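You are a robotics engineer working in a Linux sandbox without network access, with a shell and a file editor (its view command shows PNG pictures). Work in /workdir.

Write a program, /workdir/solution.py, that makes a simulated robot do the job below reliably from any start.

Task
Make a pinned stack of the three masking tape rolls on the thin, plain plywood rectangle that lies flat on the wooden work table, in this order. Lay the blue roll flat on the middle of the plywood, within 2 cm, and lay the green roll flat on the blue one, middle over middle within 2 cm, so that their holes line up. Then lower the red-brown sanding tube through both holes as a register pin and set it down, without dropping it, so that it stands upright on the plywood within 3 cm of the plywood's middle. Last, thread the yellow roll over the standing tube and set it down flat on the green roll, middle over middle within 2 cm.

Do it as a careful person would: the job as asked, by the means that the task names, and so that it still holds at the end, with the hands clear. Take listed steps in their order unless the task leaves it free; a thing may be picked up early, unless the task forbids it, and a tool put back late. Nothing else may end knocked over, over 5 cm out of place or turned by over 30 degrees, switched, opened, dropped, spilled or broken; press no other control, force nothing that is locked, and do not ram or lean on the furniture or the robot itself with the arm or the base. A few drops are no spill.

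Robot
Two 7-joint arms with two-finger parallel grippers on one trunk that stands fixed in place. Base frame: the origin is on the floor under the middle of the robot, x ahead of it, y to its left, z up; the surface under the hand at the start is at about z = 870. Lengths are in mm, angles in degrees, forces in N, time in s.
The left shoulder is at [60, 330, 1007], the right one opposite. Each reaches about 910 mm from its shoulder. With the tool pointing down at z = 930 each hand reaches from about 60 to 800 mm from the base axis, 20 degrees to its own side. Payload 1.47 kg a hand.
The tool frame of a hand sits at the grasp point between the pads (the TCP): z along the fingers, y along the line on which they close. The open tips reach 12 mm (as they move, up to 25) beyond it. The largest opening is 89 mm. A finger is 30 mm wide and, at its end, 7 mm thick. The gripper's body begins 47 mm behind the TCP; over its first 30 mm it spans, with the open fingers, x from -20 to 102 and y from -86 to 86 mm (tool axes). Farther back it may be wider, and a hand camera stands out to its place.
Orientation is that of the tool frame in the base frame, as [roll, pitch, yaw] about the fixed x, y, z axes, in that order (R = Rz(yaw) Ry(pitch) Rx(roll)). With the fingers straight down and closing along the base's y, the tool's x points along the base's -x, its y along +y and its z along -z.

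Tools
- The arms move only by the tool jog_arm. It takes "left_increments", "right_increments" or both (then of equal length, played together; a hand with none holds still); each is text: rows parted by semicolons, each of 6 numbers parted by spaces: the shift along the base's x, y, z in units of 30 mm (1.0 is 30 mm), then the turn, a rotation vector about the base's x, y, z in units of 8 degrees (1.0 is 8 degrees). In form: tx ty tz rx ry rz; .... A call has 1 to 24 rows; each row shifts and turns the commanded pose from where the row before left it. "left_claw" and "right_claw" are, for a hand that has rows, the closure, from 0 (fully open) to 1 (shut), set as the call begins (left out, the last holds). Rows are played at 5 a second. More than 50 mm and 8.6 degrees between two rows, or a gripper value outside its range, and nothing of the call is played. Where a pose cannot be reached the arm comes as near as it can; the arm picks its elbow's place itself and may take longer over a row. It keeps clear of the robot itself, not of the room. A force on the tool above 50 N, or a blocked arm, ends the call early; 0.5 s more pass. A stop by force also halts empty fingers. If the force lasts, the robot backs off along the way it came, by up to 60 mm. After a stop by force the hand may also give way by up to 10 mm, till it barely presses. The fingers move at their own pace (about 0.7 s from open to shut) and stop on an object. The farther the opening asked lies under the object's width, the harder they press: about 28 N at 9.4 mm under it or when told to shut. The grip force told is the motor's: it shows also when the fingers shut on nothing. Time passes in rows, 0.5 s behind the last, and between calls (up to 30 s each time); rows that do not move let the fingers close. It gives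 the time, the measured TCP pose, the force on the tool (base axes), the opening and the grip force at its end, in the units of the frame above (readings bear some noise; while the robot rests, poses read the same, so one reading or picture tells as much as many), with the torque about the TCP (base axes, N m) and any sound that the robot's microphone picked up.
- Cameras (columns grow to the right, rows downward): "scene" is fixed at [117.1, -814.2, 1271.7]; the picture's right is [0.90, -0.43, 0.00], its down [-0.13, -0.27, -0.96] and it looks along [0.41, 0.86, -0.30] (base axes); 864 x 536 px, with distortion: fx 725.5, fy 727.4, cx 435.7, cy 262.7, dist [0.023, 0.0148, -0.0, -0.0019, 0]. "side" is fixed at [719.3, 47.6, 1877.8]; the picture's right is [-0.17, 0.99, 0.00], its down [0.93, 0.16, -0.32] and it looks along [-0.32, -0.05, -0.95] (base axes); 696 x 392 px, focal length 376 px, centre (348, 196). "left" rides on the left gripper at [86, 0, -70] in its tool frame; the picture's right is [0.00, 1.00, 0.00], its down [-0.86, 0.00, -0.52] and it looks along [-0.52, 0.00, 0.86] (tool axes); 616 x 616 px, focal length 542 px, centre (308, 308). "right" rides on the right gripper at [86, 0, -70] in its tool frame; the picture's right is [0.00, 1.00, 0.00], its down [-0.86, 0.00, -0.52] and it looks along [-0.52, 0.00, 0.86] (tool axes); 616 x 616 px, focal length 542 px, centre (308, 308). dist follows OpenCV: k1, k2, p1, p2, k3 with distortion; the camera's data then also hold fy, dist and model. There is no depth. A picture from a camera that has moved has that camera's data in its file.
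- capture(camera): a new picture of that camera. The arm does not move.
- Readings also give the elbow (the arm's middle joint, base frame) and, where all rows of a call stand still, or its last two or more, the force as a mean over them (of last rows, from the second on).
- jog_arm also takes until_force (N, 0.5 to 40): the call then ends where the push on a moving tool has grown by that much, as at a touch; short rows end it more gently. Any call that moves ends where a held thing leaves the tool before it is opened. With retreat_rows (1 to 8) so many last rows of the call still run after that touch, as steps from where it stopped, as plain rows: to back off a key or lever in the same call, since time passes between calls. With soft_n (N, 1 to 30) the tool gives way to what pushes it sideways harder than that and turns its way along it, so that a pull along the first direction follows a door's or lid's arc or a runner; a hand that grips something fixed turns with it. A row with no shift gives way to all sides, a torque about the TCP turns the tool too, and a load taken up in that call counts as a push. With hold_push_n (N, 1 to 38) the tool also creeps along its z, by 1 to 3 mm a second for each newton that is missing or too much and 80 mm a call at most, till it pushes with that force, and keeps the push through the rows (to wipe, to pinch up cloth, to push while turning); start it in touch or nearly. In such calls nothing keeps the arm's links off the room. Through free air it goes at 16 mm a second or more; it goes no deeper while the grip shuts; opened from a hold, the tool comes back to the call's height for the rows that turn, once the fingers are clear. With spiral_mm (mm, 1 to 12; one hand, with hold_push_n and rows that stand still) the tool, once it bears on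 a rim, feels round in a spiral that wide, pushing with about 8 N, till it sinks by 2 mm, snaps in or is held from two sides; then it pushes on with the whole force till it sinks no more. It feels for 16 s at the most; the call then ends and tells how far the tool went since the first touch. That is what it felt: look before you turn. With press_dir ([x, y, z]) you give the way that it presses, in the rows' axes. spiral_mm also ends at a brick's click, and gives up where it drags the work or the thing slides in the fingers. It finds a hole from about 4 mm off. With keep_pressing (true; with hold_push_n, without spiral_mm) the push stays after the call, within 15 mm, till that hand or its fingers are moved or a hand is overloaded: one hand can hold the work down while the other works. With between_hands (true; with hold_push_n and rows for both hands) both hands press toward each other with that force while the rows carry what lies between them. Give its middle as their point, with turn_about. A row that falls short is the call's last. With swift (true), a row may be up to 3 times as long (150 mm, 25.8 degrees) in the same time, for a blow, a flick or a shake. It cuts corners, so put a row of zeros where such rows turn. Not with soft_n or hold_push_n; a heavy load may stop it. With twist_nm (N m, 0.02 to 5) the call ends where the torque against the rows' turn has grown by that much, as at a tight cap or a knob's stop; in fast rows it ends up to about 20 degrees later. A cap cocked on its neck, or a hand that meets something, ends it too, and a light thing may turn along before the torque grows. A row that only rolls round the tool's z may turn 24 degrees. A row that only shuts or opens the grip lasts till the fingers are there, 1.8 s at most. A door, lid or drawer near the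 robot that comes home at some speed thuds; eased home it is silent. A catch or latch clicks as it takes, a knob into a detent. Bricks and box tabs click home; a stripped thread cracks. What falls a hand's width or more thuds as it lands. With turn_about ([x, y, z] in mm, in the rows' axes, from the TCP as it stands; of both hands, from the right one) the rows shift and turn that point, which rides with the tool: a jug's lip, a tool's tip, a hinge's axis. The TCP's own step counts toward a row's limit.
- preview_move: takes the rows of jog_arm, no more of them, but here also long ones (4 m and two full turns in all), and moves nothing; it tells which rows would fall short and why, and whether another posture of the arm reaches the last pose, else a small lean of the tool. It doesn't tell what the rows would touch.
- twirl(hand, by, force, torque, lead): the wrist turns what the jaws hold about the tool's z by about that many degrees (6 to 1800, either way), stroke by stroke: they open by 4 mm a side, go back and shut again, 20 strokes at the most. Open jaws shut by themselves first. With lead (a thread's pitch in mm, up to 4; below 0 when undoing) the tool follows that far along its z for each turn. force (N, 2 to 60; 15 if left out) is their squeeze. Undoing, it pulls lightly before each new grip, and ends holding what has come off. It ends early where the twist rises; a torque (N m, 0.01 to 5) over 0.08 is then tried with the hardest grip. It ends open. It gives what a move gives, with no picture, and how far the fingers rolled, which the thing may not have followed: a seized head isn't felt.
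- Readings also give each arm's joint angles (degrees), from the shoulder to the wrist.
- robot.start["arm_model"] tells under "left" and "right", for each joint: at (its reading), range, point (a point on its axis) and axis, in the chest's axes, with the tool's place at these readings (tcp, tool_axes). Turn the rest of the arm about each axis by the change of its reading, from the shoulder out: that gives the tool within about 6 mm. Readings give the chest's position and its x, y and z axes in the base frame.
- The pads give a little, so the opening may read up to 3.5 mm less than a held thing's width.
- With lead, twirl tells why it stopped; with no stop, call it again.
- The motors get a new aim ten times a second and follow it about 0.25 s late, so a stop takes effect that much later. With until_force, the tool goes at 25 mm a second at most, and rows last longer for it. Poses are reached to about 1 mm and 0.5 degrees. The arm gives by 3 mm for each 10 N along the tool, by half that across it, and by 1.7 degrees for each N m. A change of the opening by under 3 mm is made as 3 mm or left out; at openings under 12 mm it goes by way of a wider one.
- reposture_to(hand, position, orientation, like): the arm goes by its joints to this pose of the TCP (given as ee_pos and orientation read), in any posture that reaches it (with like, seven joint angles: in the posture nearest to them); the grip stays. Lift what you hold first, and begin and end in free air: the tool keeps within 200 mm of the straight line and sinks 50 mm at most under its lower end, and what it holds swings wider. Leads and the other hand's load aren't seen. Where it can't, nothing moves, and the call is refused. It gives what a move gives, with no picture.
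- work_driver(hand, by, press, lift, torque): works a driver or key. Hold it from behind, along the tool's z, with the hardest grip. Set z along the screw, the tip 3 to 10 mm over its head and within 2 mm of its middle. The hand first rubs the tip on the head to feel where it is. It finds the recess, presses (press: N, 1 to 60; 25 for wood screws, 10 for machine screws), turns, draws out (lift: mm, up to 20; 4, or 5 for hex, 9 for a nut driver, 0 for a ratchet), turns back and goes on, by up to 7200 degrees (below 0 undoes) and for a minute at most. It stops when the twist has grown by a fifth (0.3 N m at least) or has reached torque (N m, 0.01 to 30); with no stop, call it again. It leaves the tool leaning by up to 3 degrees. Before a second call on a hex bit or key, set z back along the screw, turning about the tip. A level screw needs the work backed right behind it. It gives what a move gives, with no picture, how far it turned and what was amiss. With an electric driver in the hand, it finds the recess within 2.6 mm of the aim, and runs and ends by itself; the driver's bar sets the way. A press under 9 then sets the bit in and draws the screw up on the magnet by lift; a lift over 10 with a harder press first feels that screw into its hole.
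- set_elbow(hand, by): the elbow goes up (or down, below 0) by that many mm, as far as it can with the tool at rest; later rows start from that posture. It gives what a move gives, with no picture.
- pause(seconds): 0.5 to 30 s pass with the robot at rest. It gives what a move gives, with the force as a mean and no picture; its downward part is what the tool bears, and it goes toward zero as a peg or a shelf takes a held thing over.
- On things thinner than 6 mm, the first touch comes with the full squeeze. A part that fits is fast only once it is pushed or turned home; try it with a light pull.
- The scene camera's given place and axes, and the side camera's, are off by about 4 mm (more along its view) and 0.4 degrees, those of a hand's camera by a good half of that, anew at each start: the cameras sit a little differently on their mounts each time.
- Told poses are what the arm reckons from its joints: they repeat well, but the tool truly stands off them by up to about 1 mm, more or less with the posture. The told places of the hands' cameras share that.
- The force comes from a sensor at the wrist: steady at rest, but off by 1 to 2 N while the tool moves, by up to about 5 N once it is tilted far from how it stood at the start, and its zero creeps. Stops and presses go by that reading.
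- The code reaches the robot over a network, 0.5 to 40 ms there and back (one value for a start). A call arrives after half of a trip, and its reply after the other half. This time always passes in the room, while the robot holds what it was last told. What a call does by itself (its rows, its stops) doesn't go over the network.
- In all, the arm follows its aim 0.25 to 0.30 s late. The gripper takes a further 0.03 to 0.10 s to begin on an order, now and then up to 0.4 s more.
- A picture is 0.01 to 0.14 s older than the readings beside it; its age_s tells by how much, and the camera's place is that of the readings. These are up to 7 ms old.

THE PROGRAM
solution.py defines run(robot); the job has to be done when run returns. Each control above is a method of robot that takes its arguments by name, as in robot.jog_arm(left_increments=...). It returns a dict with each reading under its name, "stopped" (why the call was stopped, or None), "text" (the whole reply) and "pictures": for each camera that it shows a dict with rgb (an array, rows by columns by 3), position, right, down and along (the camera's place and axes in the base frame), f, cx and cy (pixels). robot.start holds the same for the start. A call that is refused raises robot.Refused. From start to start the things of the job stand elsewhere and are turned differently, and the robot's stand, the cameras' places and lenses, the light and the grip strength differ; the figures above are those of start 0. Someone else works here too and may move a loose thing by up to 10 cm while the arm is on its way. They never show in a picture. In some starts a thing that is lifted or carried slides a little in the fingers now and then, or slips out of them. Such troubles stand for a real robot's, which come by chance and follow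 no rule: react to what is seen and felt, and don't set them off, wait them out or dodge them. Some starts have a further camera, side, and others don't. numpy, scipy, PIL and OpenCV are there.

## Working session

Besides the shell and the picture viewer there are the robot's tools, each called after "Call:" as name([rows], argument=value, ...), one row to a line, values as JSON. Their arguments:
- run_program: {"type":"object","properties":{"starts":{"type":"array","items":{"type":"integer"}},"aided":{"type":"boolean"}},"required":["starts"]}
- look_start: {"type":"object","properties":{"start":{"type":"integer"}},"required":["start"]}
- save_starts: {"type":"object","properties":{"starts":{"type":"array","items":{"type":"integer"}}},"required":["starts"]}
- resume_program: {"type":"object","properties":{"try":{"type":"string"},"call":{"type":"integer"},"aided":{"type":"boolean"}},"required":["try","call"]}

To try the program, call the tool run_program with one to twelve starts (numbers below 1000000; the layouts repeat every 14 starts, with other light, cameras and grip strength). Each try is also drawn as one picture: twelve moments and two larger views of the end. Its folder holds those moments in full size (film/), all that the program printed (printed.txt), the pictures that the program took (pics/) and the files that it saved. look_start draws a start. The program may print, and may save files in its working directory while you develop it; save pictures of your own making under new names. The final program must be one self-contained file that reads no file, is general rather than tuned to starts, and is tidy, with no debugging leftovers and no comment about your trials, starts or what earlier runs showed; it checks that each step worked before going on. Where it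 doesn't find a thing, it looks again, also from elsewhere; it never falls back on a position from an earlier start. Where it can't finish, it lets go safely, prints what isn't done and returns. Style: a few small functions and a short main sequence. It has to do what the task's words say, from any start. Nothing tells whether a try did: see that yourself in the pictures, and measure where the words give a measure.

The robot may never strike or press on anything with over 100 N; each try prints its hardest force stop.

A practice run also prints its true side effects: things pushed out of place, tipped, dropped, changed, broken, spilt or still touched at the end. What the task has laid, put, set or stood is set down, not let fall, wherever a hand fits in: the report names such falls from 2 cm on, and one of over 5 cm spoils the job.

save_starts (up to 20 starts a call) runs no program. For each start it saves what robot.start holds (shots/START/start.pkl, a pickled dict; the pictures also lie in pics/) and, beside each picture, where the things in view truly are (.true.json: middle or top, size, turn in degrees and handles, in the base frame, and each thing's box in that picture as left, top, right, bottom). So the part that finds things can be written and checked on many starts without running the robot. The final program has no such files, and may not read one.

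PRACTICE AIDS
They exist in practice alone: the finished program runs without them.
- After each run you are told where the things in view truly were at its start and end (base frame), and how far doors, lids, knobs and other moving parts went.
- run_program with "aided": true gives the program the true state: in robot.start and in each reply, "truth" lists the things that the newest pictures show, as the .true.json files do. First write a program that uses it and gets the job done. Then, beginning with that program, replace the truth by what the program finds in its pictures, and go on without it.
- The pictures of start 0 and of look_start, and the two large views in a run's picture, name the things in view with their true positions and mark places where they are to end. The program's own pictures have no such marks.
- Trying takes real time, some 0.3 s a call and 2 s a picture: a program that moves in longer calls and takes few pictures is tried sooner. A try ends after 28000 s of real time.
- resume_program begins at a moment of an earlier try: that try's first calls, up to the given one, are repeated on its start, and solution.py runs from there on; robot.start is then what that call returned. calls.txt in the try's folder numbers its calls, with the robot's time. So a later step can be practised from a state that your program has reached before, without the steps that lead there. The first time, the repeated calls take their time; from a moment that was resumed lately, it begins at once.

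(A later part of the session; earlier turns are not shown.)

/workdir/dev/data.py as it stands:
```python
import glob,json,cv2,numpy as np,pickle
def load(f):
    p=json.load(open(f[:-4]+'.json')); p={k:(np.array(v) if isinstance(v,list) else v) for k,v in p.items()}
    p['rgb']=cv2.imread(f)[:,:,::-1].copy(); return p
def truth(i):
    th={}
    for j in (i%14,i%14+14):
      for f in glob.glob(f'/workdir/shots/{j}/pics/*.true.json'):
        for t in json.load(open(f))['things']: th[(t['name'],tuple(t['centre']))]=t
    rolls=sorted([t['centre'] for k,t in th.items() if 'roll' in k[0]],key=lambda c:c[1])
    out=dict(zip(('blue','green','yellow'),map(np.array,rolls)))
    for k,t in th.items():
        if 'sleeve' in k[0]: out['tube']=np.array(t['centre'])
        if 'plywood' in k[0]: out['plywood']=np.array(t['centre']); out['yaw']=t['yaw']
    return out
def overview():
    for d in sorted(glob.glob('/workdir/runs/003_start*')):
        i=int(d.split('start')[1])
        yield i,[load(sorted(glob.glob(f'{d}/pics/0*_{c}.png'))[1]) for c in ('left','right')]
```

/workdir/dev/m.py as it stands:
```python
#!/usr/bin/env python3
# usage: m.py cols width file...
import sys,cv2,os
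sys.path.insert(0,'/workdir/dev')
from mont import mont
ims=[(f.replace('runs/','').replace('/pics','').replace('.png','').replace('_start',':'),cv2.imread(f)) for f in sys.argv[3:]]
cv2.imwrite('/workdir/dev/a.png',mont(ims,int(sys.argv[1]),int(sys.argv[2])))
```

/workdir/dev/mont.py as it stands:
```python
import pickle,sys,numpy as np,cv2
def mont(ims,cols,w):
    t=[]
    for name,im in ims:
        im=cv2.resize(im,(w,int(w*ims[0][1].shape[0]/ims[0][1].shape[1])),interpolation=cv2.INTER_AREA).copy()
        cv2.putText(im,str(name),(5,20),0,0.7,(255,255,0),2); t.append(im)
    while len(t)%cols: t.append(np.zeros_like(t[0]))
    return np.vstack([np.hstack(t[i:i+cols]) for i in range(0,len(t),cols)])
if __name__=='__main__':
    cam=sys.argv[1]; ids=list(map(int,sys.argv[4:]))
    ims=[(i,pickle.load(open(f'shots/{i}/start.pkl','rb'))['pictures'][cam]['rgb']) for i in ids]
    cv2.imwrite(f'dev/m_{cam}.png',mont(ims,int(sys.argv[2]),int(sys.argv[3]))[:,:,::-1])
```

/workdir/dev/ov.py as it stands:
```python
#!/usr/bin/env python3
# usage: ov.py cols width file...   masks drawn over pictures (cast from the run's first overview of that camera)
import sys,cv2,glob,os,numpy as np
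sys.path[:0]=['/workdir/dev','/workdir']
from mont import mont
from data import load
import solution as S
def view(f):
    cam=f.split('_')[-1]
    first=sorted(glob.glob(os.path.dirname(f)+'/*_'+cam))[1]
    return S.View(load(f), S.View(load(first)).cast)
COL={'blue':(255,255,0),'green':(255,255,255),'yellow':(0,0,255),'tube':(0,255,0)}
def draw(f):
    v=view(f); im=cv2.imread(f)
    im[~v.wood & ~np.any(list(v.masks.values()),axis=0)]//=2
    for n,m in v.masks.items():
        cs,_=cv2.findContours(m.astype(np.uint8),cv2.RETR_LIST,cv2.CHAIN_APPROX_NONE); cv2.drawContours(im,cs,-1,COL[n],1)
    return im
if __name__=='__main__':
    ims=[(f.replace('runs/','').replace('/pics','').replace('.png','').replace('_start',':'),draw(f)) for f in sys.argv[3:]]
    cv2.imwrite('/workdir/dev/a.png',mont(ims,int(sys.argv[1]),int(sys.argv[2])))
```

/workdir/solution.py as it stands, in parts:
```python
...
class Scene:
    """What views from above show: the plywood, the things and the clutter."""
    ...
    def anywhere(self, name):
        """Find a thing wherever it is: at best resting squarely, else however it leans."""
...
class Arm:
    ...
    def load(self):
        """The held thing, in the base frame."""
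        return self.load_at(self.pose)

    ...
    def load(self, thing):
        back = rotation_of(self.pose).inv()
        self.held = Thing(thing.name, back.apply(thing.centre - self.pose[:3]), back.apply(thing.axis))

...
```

Call:
run_program(starts=[140105,140120,140135,140150,140165,140180,140195])

```text
start 140105: the program ran to its end; ended at 233 s after 158 calls; force stops 0; side effects: none; picture: runs/018_start140105/film.png
truly, at the start (base frame, mm): masking tape roll middle [697.0, -56.0, 882.0], turned 37.0 degrees; plywood template middle [309.0, 47.0, 873.0], turned 110.0 degrees; masking tape roll middle [524.0, 84.0, 882.0], turned -94.0 degrees; sanding sleeve middle [480.0, 272.0, 925.0], turned -145.0 degrees; masking tape roll middle [694.0, 153.0, 882.0], turned 134.0 degrees; routing jig middle [345.0, -430.0, 895.0], turned 88.0 degrees; hold-down block middle [590.0, -250.0, 900.0], turned -100.0 degrees; wide parts organizer second latch middle [313.0, 423.0, 963.0], turned to 0.0 degrees (shut 0.0, open 55.0); spring clamp middle [680.0, -309.0, 879.0], turned 170.0 degrees; hold-down block middle [675.0, -440.0, 900.0], turned 100.0 degrees; parts tub middle [700.0, -205.0, 895.0], turned 93.0 degrees; upper parts organizer second latch middle [345.0, 595.0, 1078.0], turned to 0.0 degrees (shut 0.0, open 55.0)
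truly, at the end (base frame, mm): masking tape roll middle [307.0, 42.0, 888.0], turned 66.0 degrees; plywood template middle [309.0, 47.0, 873.0], turned 110.0 degrees; masking tape roll middle [308.0, 41.0, 912.0], turned -90.0 degrees; sanding sleeve middle [316.0, 40.0, 931.0], turned -176.0 degrees; masking tape roll middle [306.0, 35.0, 936.0], turned 128.0 degrees; upper parts organizer second latch middle [345.0, 595.0, 1078.0], turned to 0.0 degrees (shut 0.0, open 55.0); wide parts organizer second latch middle [313.0, 423.0, 963.0], turned to 0.0 degrees (shut 0.0, open 55.0)
truly, parts that move: wide parts organizer second latch turns from 0 (shut) to 55 (open) degrees: 0 at the start, 0 to 0 on the way, 0 at the end; upper parts organizer second latch turns from 0 (shut) to 55 (open) degrees: 0 at the start, 0 to 0 on the way, 0 at the end; work table middle upper drawer slides from 0 (shut) to 320 (open) mm: 0 at the start, 0 to 0 on the way, 0 at the end; work table left upper drawer slides from 0 (shut) to 320 (open) mm: 0 at the start, 0 to 0 on the way, 0 at the end; wide parts organizer lid turns from 0 (shut) to 110 (open) degrees: -0 at the start, -0 to -0 on the way, -0 at the end; upper parts organizer lid turns from 0 (shut) to 110 (open) degrees: -0 at the start, -0 to -0 on the way, -0 at the end
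The stack is complete.

start 140120: the program ran to its end; ended at 234 s after 158 calls; force stops 0; side effects: none; picture: runs/018_start140120/film.png
truly, at the start (base frame, mm): masking tape roll middle [655.0, -153.0, 882.0], turned -118.0 degrees; plywood template middle [449.0, 60.0, 873.0], turned -84.0 degrees; masking tape roll middle [620.0, 14.0, 882.0], turned -179.0 degrees; sanding sleeve middle [554.0, 228.0, 925.0], turned -89.0 degrees; masking tape roll middle [688.0, 175.0, 882.0], turned 121.0 degrees; routing jig middle [445.0, -480.0, 895.0], turned 88.0 degrees; wide parts organizer second latch middle [413.0, 373.0, 963.0], turned to 0.0 degrees (shut 0.0, open 55.0); upper parts organizer second latch middle [445.0, 545.0, 1078.0], turned to 0.0 degrees (shut 0.0, open 55.0); work table middle upper drawer middle [488.0, 190.0, 713.0], slid to 0.0 (shut 0.0, open 320.0)
truly, at the end (base frame, mm): masking tape roll middle [452.0, 59.0, 888.0], turned -99.0 degrees; plywood template middle [449.0, 60.0, 873.0], turned -84.0 degrees; masking tape roll middle [453.0, 61.0, 912.0], turned 173.0 degrees; sanding sleeve middle [461.0, 62.0, 931.0], turned -114.0 degrees; masking tape roll middle [451.0, 56.0, 936.0], turned 85.0 degrees; upper parts organizer second latch middle [445.0, 545.0, 1078.0], turned to 0.0 degrees (shut 0.0, open 55.0); wide parts organizer second latch middle [413.0, 373.0, 963.0], turned to 0.0 degrees (shut 0.0, open 55.0)
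truly, parts that move: wide parts organizer second latch turns from 0 (shut) to 55 (open) degrees: 0 at the start, 0 to 0 on the way, 0 at the end; upper parts organizer second latch turns from 0 (shut) to 55 (open) degrees: 0 at the start, 0 to 0 on the way, 0 at the end; work table middle upper drawer slides from 0 (shut) to 320 (open) mm: 0 at the start, 0 to 0 on the way, 0 at the end; work table left upper drawer slides from 0 (shut) to 320 (open) mm: 0 at the start, 0 to 0 on the way, 0 at the end; work table left lower drawer slides from 0 (shut) to 320 (open) mm: 0 at the start, 0 to 0 on the way, 0 at the end; work table middle lower drawer slides from 0 (shut) to 320 (open) mm: 0 at the start, 0 to 0 on the way, 0 at the end; wide parts organizer lid turns from 0 (shut) to 110 (open) degrees: -0 at the start, -0 to -0 on the way, -0 at the end; upper parts organizer lid turns from 0 (shut) to 110 (open) degrees: -0 at the start, -0 to -0 on the way, -0 at the end
The stack is complete.

start 140135: the program ran to its end; ended at 228 s after 158 calls; force stops 0; side effects: none; picture: runs/018_start140135/film.png
truly, at the start (base frame, mm): masking tape roll middle [751.0, -173.0, 882.0], turned 139.0 degrees; plywood template middle [374.0, -137.0, 873.0], turned -90.0 degrees; masking tape roll middle [706.0, -2.0, 882.0], turned -74.0 degrees; sanding sleeve middle [440.0, 117.0, 925.0], turned 109.0 degrees; masking tape roll middle [555.0, 77.0, 882.0], turned 9.0 degrees; wide parts organizer second latch middle [363.0, 273.0, 963.0], turned to 0.0 degrees (shut 0.0, open 55.0); upper parts organizer second latch middle [395.0, 445.0, 1078.0], turned to 0.0 degrees (shut 0.0, open 55.0); wide parts organizer lid middle [535.0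, 450.0, 976.0], turned to -0.0 degrees (shut 0.0, open 110.0); work table middle upper drawer middle [438.0, 90.0, 713.0], slid to 0.0 (shut 0.0, open 320.0); wide parts organizer middle [536.0, 442.0, 918.0], turned -83.0 degrees; hold-down block middle [640.0, -400.0, 900.0], turned -100.0 degrees
truly, at the end (base frame, mm): masking tape roll middle [371.0, -135.0, 888.0], turned 124.0 degrees; plywood template middle [374.0, -137.0, 873.0], turned -90.0 degrees; masking tape roll middle [371.0, -137.0, 912.0], turned -93.0 degrees; sanding sleeve middle [378.0, -137.0, 931.0], turned 88.0 degrees; masking tape roll middle [371.0, -127.0, 936.0], turned -35.0 degrees; upper parts organizer second latch middle [395.0, 445.0, 1078.0], turned to 0.0 degrees (shut 0.0, open 55.0); wide parts organizer second latch middle [363.0, 273.0, 963.0], turned to 0.0 degrees (shut 0.0, open 55.0); upper parts organizer first latch middle [374.0, 592.0, 1078.0], turned to 0.0 degrees (shut 0.0, open 55.0); upper parts organizer lid middle [575.0, 545.0, 1091.0], turned to -0.0 degrees (shut 0.0, open 110.0); wide parts organizer lid middle [535.0, 450.0, 976.0], turned to -0.0 degrees (shut 0.0, open 110.0)
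truly, parts that move: wide parts organizer second latch turns from 0 (shut) to 55 (open) degrees: 0 at the start, 0 to 0 on the way, 0 at the end; upper parts organizer second latch turns from 0 (shut) to 55 (open) degrees: 0 at the start, 0 to 0 on the way, 0 at the end; wide parts organizer lid turns from 0 (shut) to 110 (open) degrees: -0 at the start, -0 to -0 on the way, -0 at the end; work table middle upper drawer slides from 0 (shut) to 320 (open) mm: 0 at the start, 0 to 0 on the way, 0 at the end; upper parts organizer first latch turns from 0 (shut) to 55 (open) degrees: 0 at the start, 0 to 0 on the way, 0 at the end; upper parts organizer lid turns from 0 (shut) to 110 (open) degrees: -0 at the start, -0 to -0 on the way, -0 at the end
The stack is complete.

start 140150: the program ran to its end; ended at 285 s after 190 calls; force stops 0; side effects: none; picture: runs/018_start140150/film.png
truly, at the start (base frame, mm): masking tape roll middle [803.0, -73.0, 882.0], turned 68.0 degrees; plywood template middle [428.0, -38.0, 873.0], turned 110.0 degrees; masking tape roll middle [622.0, -2.0, 882.0], turned -94.0 degrees; sanding sleeve middle [375.0, 162.0, 925.0], turned -50.0 degrees; masking tape roll middle [667.0, 166.0, 882.0], turned 38.0 degrees; wide parts organizer second latch middle [413.0, 373.0, 963.0], turned to 0.0 degrees (shut 0.0, open 55.0); upper parts organizer second latch middle [445.0, 545.0, 1078.0], turned to 0.0 degrees (shut 0.0, open 55.0); work table middle upper drawer middle [488.0, 190.0, 713.0], slid to 0.0 (shut 0.0, open 320.0); wide parts organizer lid middle [585.0, 550.0, 976.0], turned to -0.0 degrees (shut 0.0, open 110.0); wide parts organizer middle [586.0, 542.0, 918.0], turned -83.0 degrees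; routing jig middle [445.0, -480.0, 895.0], turned 88.0 degrees; hold-down block middle [690.0, -300.0, 900.0], turned -100.0 degrees
truly, at the end (base frame, mm): masking tape roll middle [428.0, -40.0, 888.0], turned 79.0 degrees; plywood template middle [428.0, -38.0, 873.0], turned 110.0 degrees; masking tape roll middle [429.0, -40.0, 912.0], turned -87.0 degrees; sanding sleeve middle [434.0, -41.0, 931.0], turned -70.0 degrees; masking tape roll middle [422.0, -40.0, 936.0], turned 5.0 degrees; upper parts organizer second latch middle [445.0, 545.0, 1078.0], turned to 0.0 degrees (shut 0.0, open 55.0); wide parts organizer second latch middle [413.0, 373.0, 963.0], turned to 0.0 degrees (shut 0.0, open 55.0)
truly, parts that move: wide parts organizer second latch turns from 0 (shut) to 55 (open) degrees: 0 at the start, 0 to 0 on the way, 0 at the end; upper parts organizer second latch turns from 0 (shut) to 55 (open) degrees: 0 at the start, 0 to 0 on the way, 0 at the end; work table middle upper drawer slides from 0 (shut) to 320 (open) mm: 0 at the start, 0 to 0 on the way, 0 at the end; wide parts organizer lid turns from 0 (shut) to 110 (open) degrees: -0 at the start, -0 to -0 on the way, -0 at the end; work table middle lower drawer slides from 0 (shut) to 320 (open) mm: 0 at the start, 0 to 0 on the way, 0 at the end; work table left lower drawer slides from 0 (shut) to 320 (open) mm: 0 at the start, 0 to 0 on the way, 0 at the end; work table left upper drawer slides from 0 (shut) to 320 (open) mm: 0 at the start, 0 to 0 on the way, 0 at the end
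Setback: the yellow roll is no longer where it was.
The stack is complete.

start 140165: the program ran to its end; ended at 221 s after 158 calls; force stops 0; side effects: none; picture: runs/018_start140165/film.png
truly, at the start (base frame, mm): masking tape roll middle [650.0, -88.0, 882.0], turned 103.0 degrees; plywood template middle [365.0, 42.0, 873.0], turned 89.0 degrees; masking tape roll middle [620.0, 75.0, 882.0], turned -38.0 degrees; sanding sleeve middle [404.0, 205.0, 925.0], turned -107.0 degrees; masking tape roll middle [605.0, 235.0, 882.0], turned -178.0 degrees; routing jig middle [395.0, -430.0, 895.0], turned 88.0 degrees; wide parts organizer second latch middle [363.0, 423.0, 963.0], turned to 0.0 degrees (shut 0.0, open 55.0); hold-down block middle [725.0, -440.0, 900.0], turned 100.0 degrees; upper parts organizer second latch middle [395.0, 595.0, 1078.0], turned to 0.0 degrees (shut 0.0, open 55.0); work table middle upper drawer middle [438.0, 240.0, 713.0], slid to 0.0 (shut 0.0, open 320.0); hold-down block middle [640.0, -250.0, 900.0], turned -100.0 degrees
truly, at the end (base frame, mm): masking tape roll middle [365.0, 49.0, 888.0], turned 123.0 degrees; plywood template middle [365.0, 42.0, 873.0], turned 89.0 degrees; masking tape roll middle [365.0, 50.0, 912.0], turned -46.0 degrees; sanding sleeve middle [371.0, 51.0, 931.0], turned -131.0 degrees; masking tape roll middle [363.0, 44.0, 936.0], turned 148.0 degrees; wide parts organizer second latch middle [363.0, 423.0, 963.0], turned to 0.0 degrees (shut 0.0, open 55.0); upper parts organizer second latch middle [395.0, 595.0, 1078.0], turned to 0.0 degrees (shut 0.0, open 55.0)
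truly, parts that move: wide parts organizer second latch turns from 0 (shut) to 55 (open) degrees: 0 at the start, 0 to 0 on the way, 0 at the end; upper parts organizer second latch turns from 0 (shut) to 55 (open) degrees: 0 at the start, 0 to 0 on the way, 0 at the end; work table middle upper drawer slides from 0 (shut) to 320 (open) mm: 0 at the start, 0 to 0 on the way, 0 at the end; work table left upper drawer slides from 0 (shut) to 320 (open) mm: 0 at the start, 0 to 0 on the way, 0 at the end; wide parts organizer lid turns from 0 (shut) to 110 (open) degrees: -0 at the start, -0 to -0 on the way, -0 at the end
The stack is complete.

start 140180: the program ran to its end; ended at 235 s after 158 calls; force stops 0; side effects: none; picture: runs/018_start140180/film.png
truly, at the start (base frame, mm): masking tape roll middle [560.0, -138.0, 882.0], turned 149.0 degrees; plywood template middle [347.0, -80.0, 873.0], turned -84.0 degrees; masking tape roll middle [771.0, 32.0, 882.0], turned 170.0 degrees; sanding sleeve middle [379.0, 178.0, 925.0], turned -70.0 degrees; masking tape roll middle [703.0, 175.0, 882.0], turned -95.0 degrees; wide parts organizer second latch middle [363.0, 373.0, 963.0], turned to 0.0 degrees (shut 0.0, open 55.0); upper parts organizer second latch middle [395.0, 545.0, 1078.0], turned to 0.0 degrees (shut 0.0, open 55.0); hold-down block middle [640.0, -300.0, 900.0], turned -100.0 degrees; routing jig middle [395.0, -480.0, 895.0], turned 88.0 degrees; work table middle upper drawer middle [438.0, 190.0, 713.0], slid to 0.0 (shut 0.0, open 320.0); work table left upper drawer middle [438.0, -269.0, 713.0], slid to 0.0 (shut 0.0, open 320.0); wide parts organizer lid middle [535.0, 550.0, 976.0], turned to -0.0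 degrees (shut 0.0, open 110.0)
truly, at the end (base frame, mm): masking tape roll middle [347.0, -82.0, 888.0], turned 136.0 degrees; plywood template middle [347.0, -80.0, 873.0], turned -84.0 degrees; masking tape roll middle [347.0, -83.0, 912.0], turned 141.0 degrees; sanding sleeve middle [355.0, -82.0, 931.0], turned -90.0 degrees; masking tape roll middle [343.0, -82.0, 936.0], turned -152.0 degrees; upper parts organizer second latch middle [395.0, 545.0, 1078.0], turned to 0.0 degrees (shut 0.0, open 55.0); wide parts organizer second latch middle [363.0, 373.0, 963.0], turned to 0.0 degrees (shut 0.0, open 55.0)
truly, parts that move: wide parts organizer second latch turns from 0 (shut) to 55 (open) degrees: 0 at the start, 0 to 0 on the way, 0 at the end; upper parts organizer second latch turns from 0 (shut) to 55 (open) degrees: 0 at the start, 0 to 0 on the way, 0 at the end; work table middle upper drawer slides from 0 (shut) to 320 (open) mm: 0 at the start, 0 to 0 on the way, 0 at the end; work table left upper drawer slides from 0 (shut) to 320 (open) mm: 0 at the start, 0 to 0 on the way, 0 at the end; wide parts organizer lid turns from 0 (shut) to 110 (open) degrees: -0 at the start, -0 to -0 on the way, -0 at the end
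The stack is complete.

start 140195: the program ran to its end; ended at 233 s after 158 calls; force stops 0; side effects: none; picture: runs/018_start140195/film.png
truly, at the start (base frame, mm): masking tape roll middle [714.0, -32.0, 882.0], turned 4.0 degrees; plywood template middle [415.0, -17.0, 873.0], turned -90.0 degrees; masking tape roll middle [573.0, 60.0, 882.0], turned -85.0 degrees; sanding sleeve middle [395.0, 194.0, 925.0], turned 110.0 degrees; masking tape roll middle [797.0, 166.0, 882.0], turned 131.0 degrees; routing jig middle [445.0, -480.0, 895.0], turned 88.0 degrees; wide parts organizer second latch middle [413.0, 373.0, 963.0], turned to 0.0 degrees (shut 0.0, open 55.0); work table middle upper drawer middle [488.0, 190.0, 713.0], slid to 0.0 (shut 0.0, open 320.0); hold-down block middle [775.0, -490.0, 900.0], turned 100.0 degrees
truly, at the end (base frame, mm): masking tape roll middle [409.0, -18.0, 888.0], turned 18.0 degrees; plywood template middle [415.0, -17.0, 873.0], turned -90.0 degrees; masking tape roll middle [410.0, -17.0, 912.0], turned -105.0 degrees; sanding sleeve middle [415.0, -16.0, 931.0], turned 90.0 degrees; masking tape roll middle [404.0, -17.0, 936.0], turned 92.0 degrees; wide parts organizer second latch middle [413.0, 373.0, 963.0], turned to 0.0 degrees (shut 0.0, open 55.0)
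truly, parts that move: wide parts organizer second latch turns from 0 (shut) to 55 (open) degrees: 0 at the start, 0 to 0 on the way, 0 at the end; work table middle upper drawer slides from 0 (shut) to 320 (open) mm: 0 at the start, 0 to 0 on the way, 0 at the end; work table left upper drawer slides from 0 (shut) to 320 (open) mm: 0 at the start, 0 to 0 on the way, 0 at the end; wide parts organizer lid turns from 0 (shut) to 110 (open) degrees: -0 at the start, -0 to -0 on the way, -0 at the end
The stack is complete.
```

```bash
cd /workdir; sed -n '17,26p' runs/017_start140000/calls.txt | tr '\n' ';'; python3 dev/m.py 3 380 $(ls runs/017_start140000/pics/*.png | grep -v '/000_' | head -6)
```

```text
17 36.8 s pause;18 36.8 s capture;19 40.4 s jog_arm;20 41.5 s jog_arm;21 42.5 s jog_arm;22 44.4 s jog_arm;23 46.0 s jog_arm;24 48.9 s jog_arm;25 50.3 s jog_arm;26 52.5 s jog_arm;
```

View /workdir/dev/a.png

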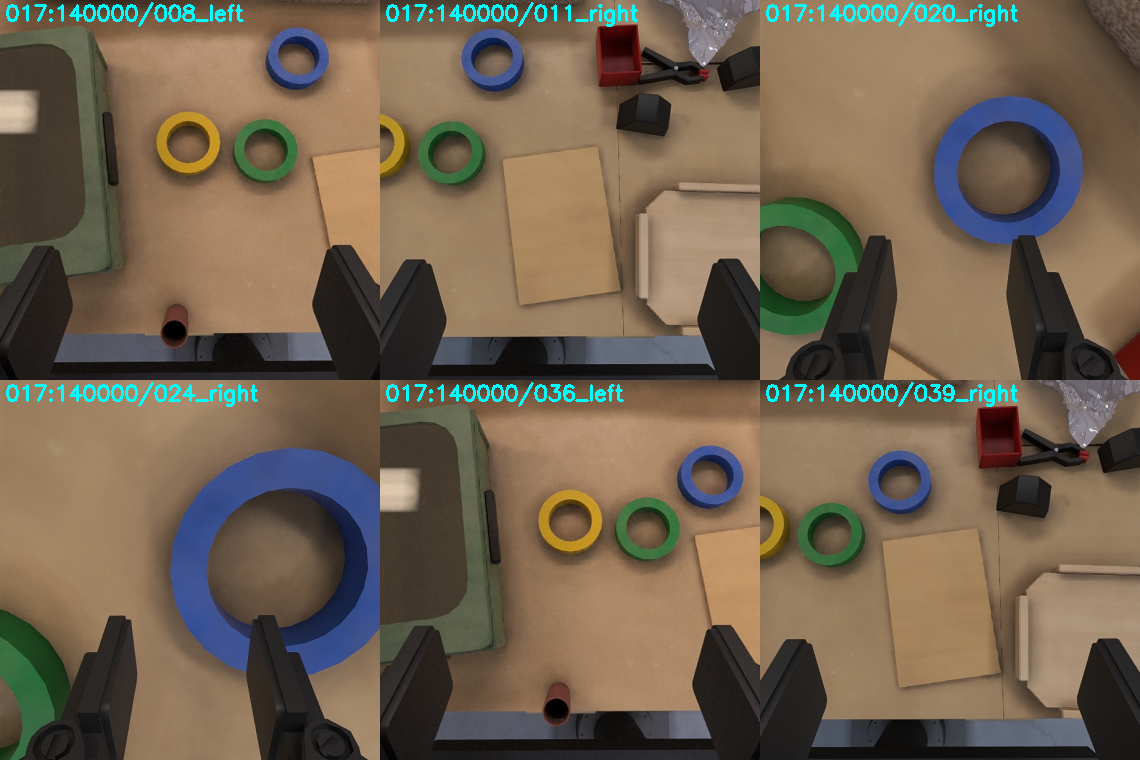

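```bash
cd /workdir; export OMP_NUM_THREADS=1; cmp solution.py runs/018_start140195/solution.py && cmp solution.py runs/017_start140000/solution.py && echo same; python3 - <<'E'
import sys,glob,json,numpy as np
sys.path[:0]=['/workdir/dev','/workdir']
import solution as S
from ov import view
for d,name in (('017_start140000','blue'),('017_start140015','blue'),('018_start140150','yellow')):
    out=[]
    for f in sorted(glob.glob(f'runs/{d}/pics/*_left.png'))[1:]:
        if json.load(open(f[:-4]+'.json'))['position'][2]<1400: continue
        sc=S.Scene(None); sc.views=[view(f)]; sc.sheet=np.zeros(3); t=sc.anywhere(name)
        if t and t.centre[0]>480: out.append((f[-12:-9],t.centre[:2].round().astype(int).tolist()))
    print(d,name,out)
R=[((453,-147),(455,-151),(453,-146),(460,-147),(448,-147)),((358,-90),(358,-93),(358,-91),(364,-89),(353,-91)),((366,-77),(364,-76),(366,-77),(372,-77),(362,-77)),((391,-60),(389,-58),(391,-60),(399,-61),(388,-59)),((404,-142),(403,-146),(401,-139),(408,-138),(397,-138)),((313,-9),(315,-8),(313,-8),(319,-9),(307,-12)),((386,-134),(381,-136),(384,-135),(391,-134),(380,-133)),((307,42),(309,47),(308,41),(316,40),(306,35)),((452,59),(449,60),(453,61),(461,62),(451,56)),((371,-135),(374,-137),(371,-137),(378,-137),(371,-127)),((428,-40),(428,-38),(429,-40),(434,-41),(422,-40)),((365,49),(365,42),(365,50),(371,51),(363,44)),((347,-82),(347,-80),(347,-83),(355,-82),(343,-82)),((409,-18),(415,-17),(410,-17),(415,-16),(404,-17))]
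b,p,g,t,y=np.array(R,float).transpose(1,0,2); n=lambda v:np.linalg.norm(v,axis=1).max().round(1)
print('max blue-ply',n(b-p),'green-blue',n(g-b),'tube-ply',n(t-p),'yellow-green',n(y-g))
E
```

```text
same
017_start140000 blue [('008', [755, -29]), ('036', [676, -80]), ('043', [677, -80])]
017_start140015 blue [('008', [659, -173])]
018_start140150 yellow [('008', [668, 163]), ('052', [668, 163]), ('094', [668, 162]), ('139', [668, 163]), ('162', [623, 109]), ('168', [622, 110]), ('175', [622, 109])]
max blue-ply 7.0 green-blue 4.2 tube-ply 12.2 yellow-green 10.0
```

View /workdir/runs/018_start140150/film.png

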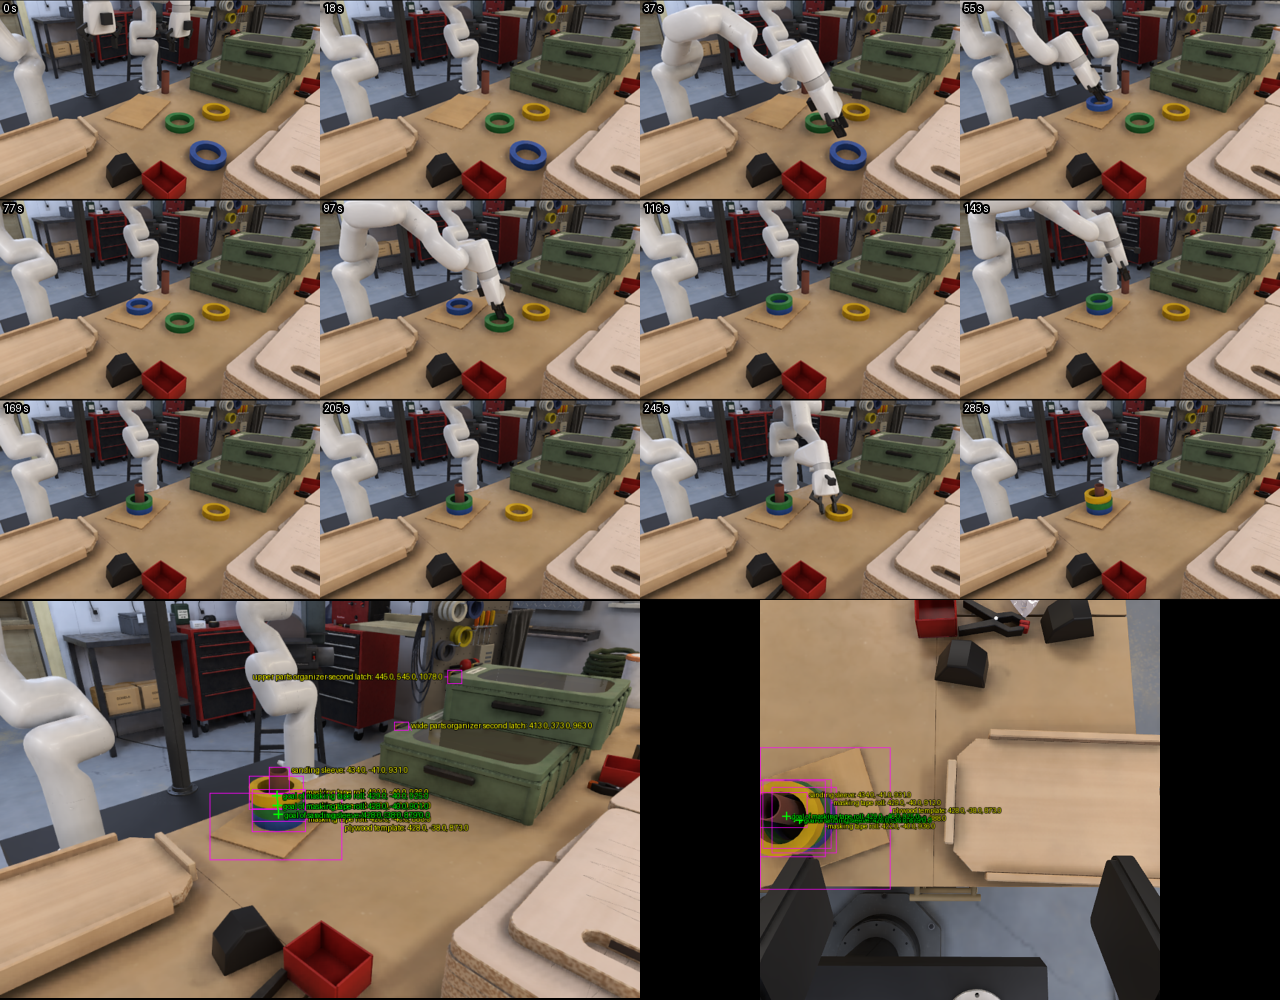

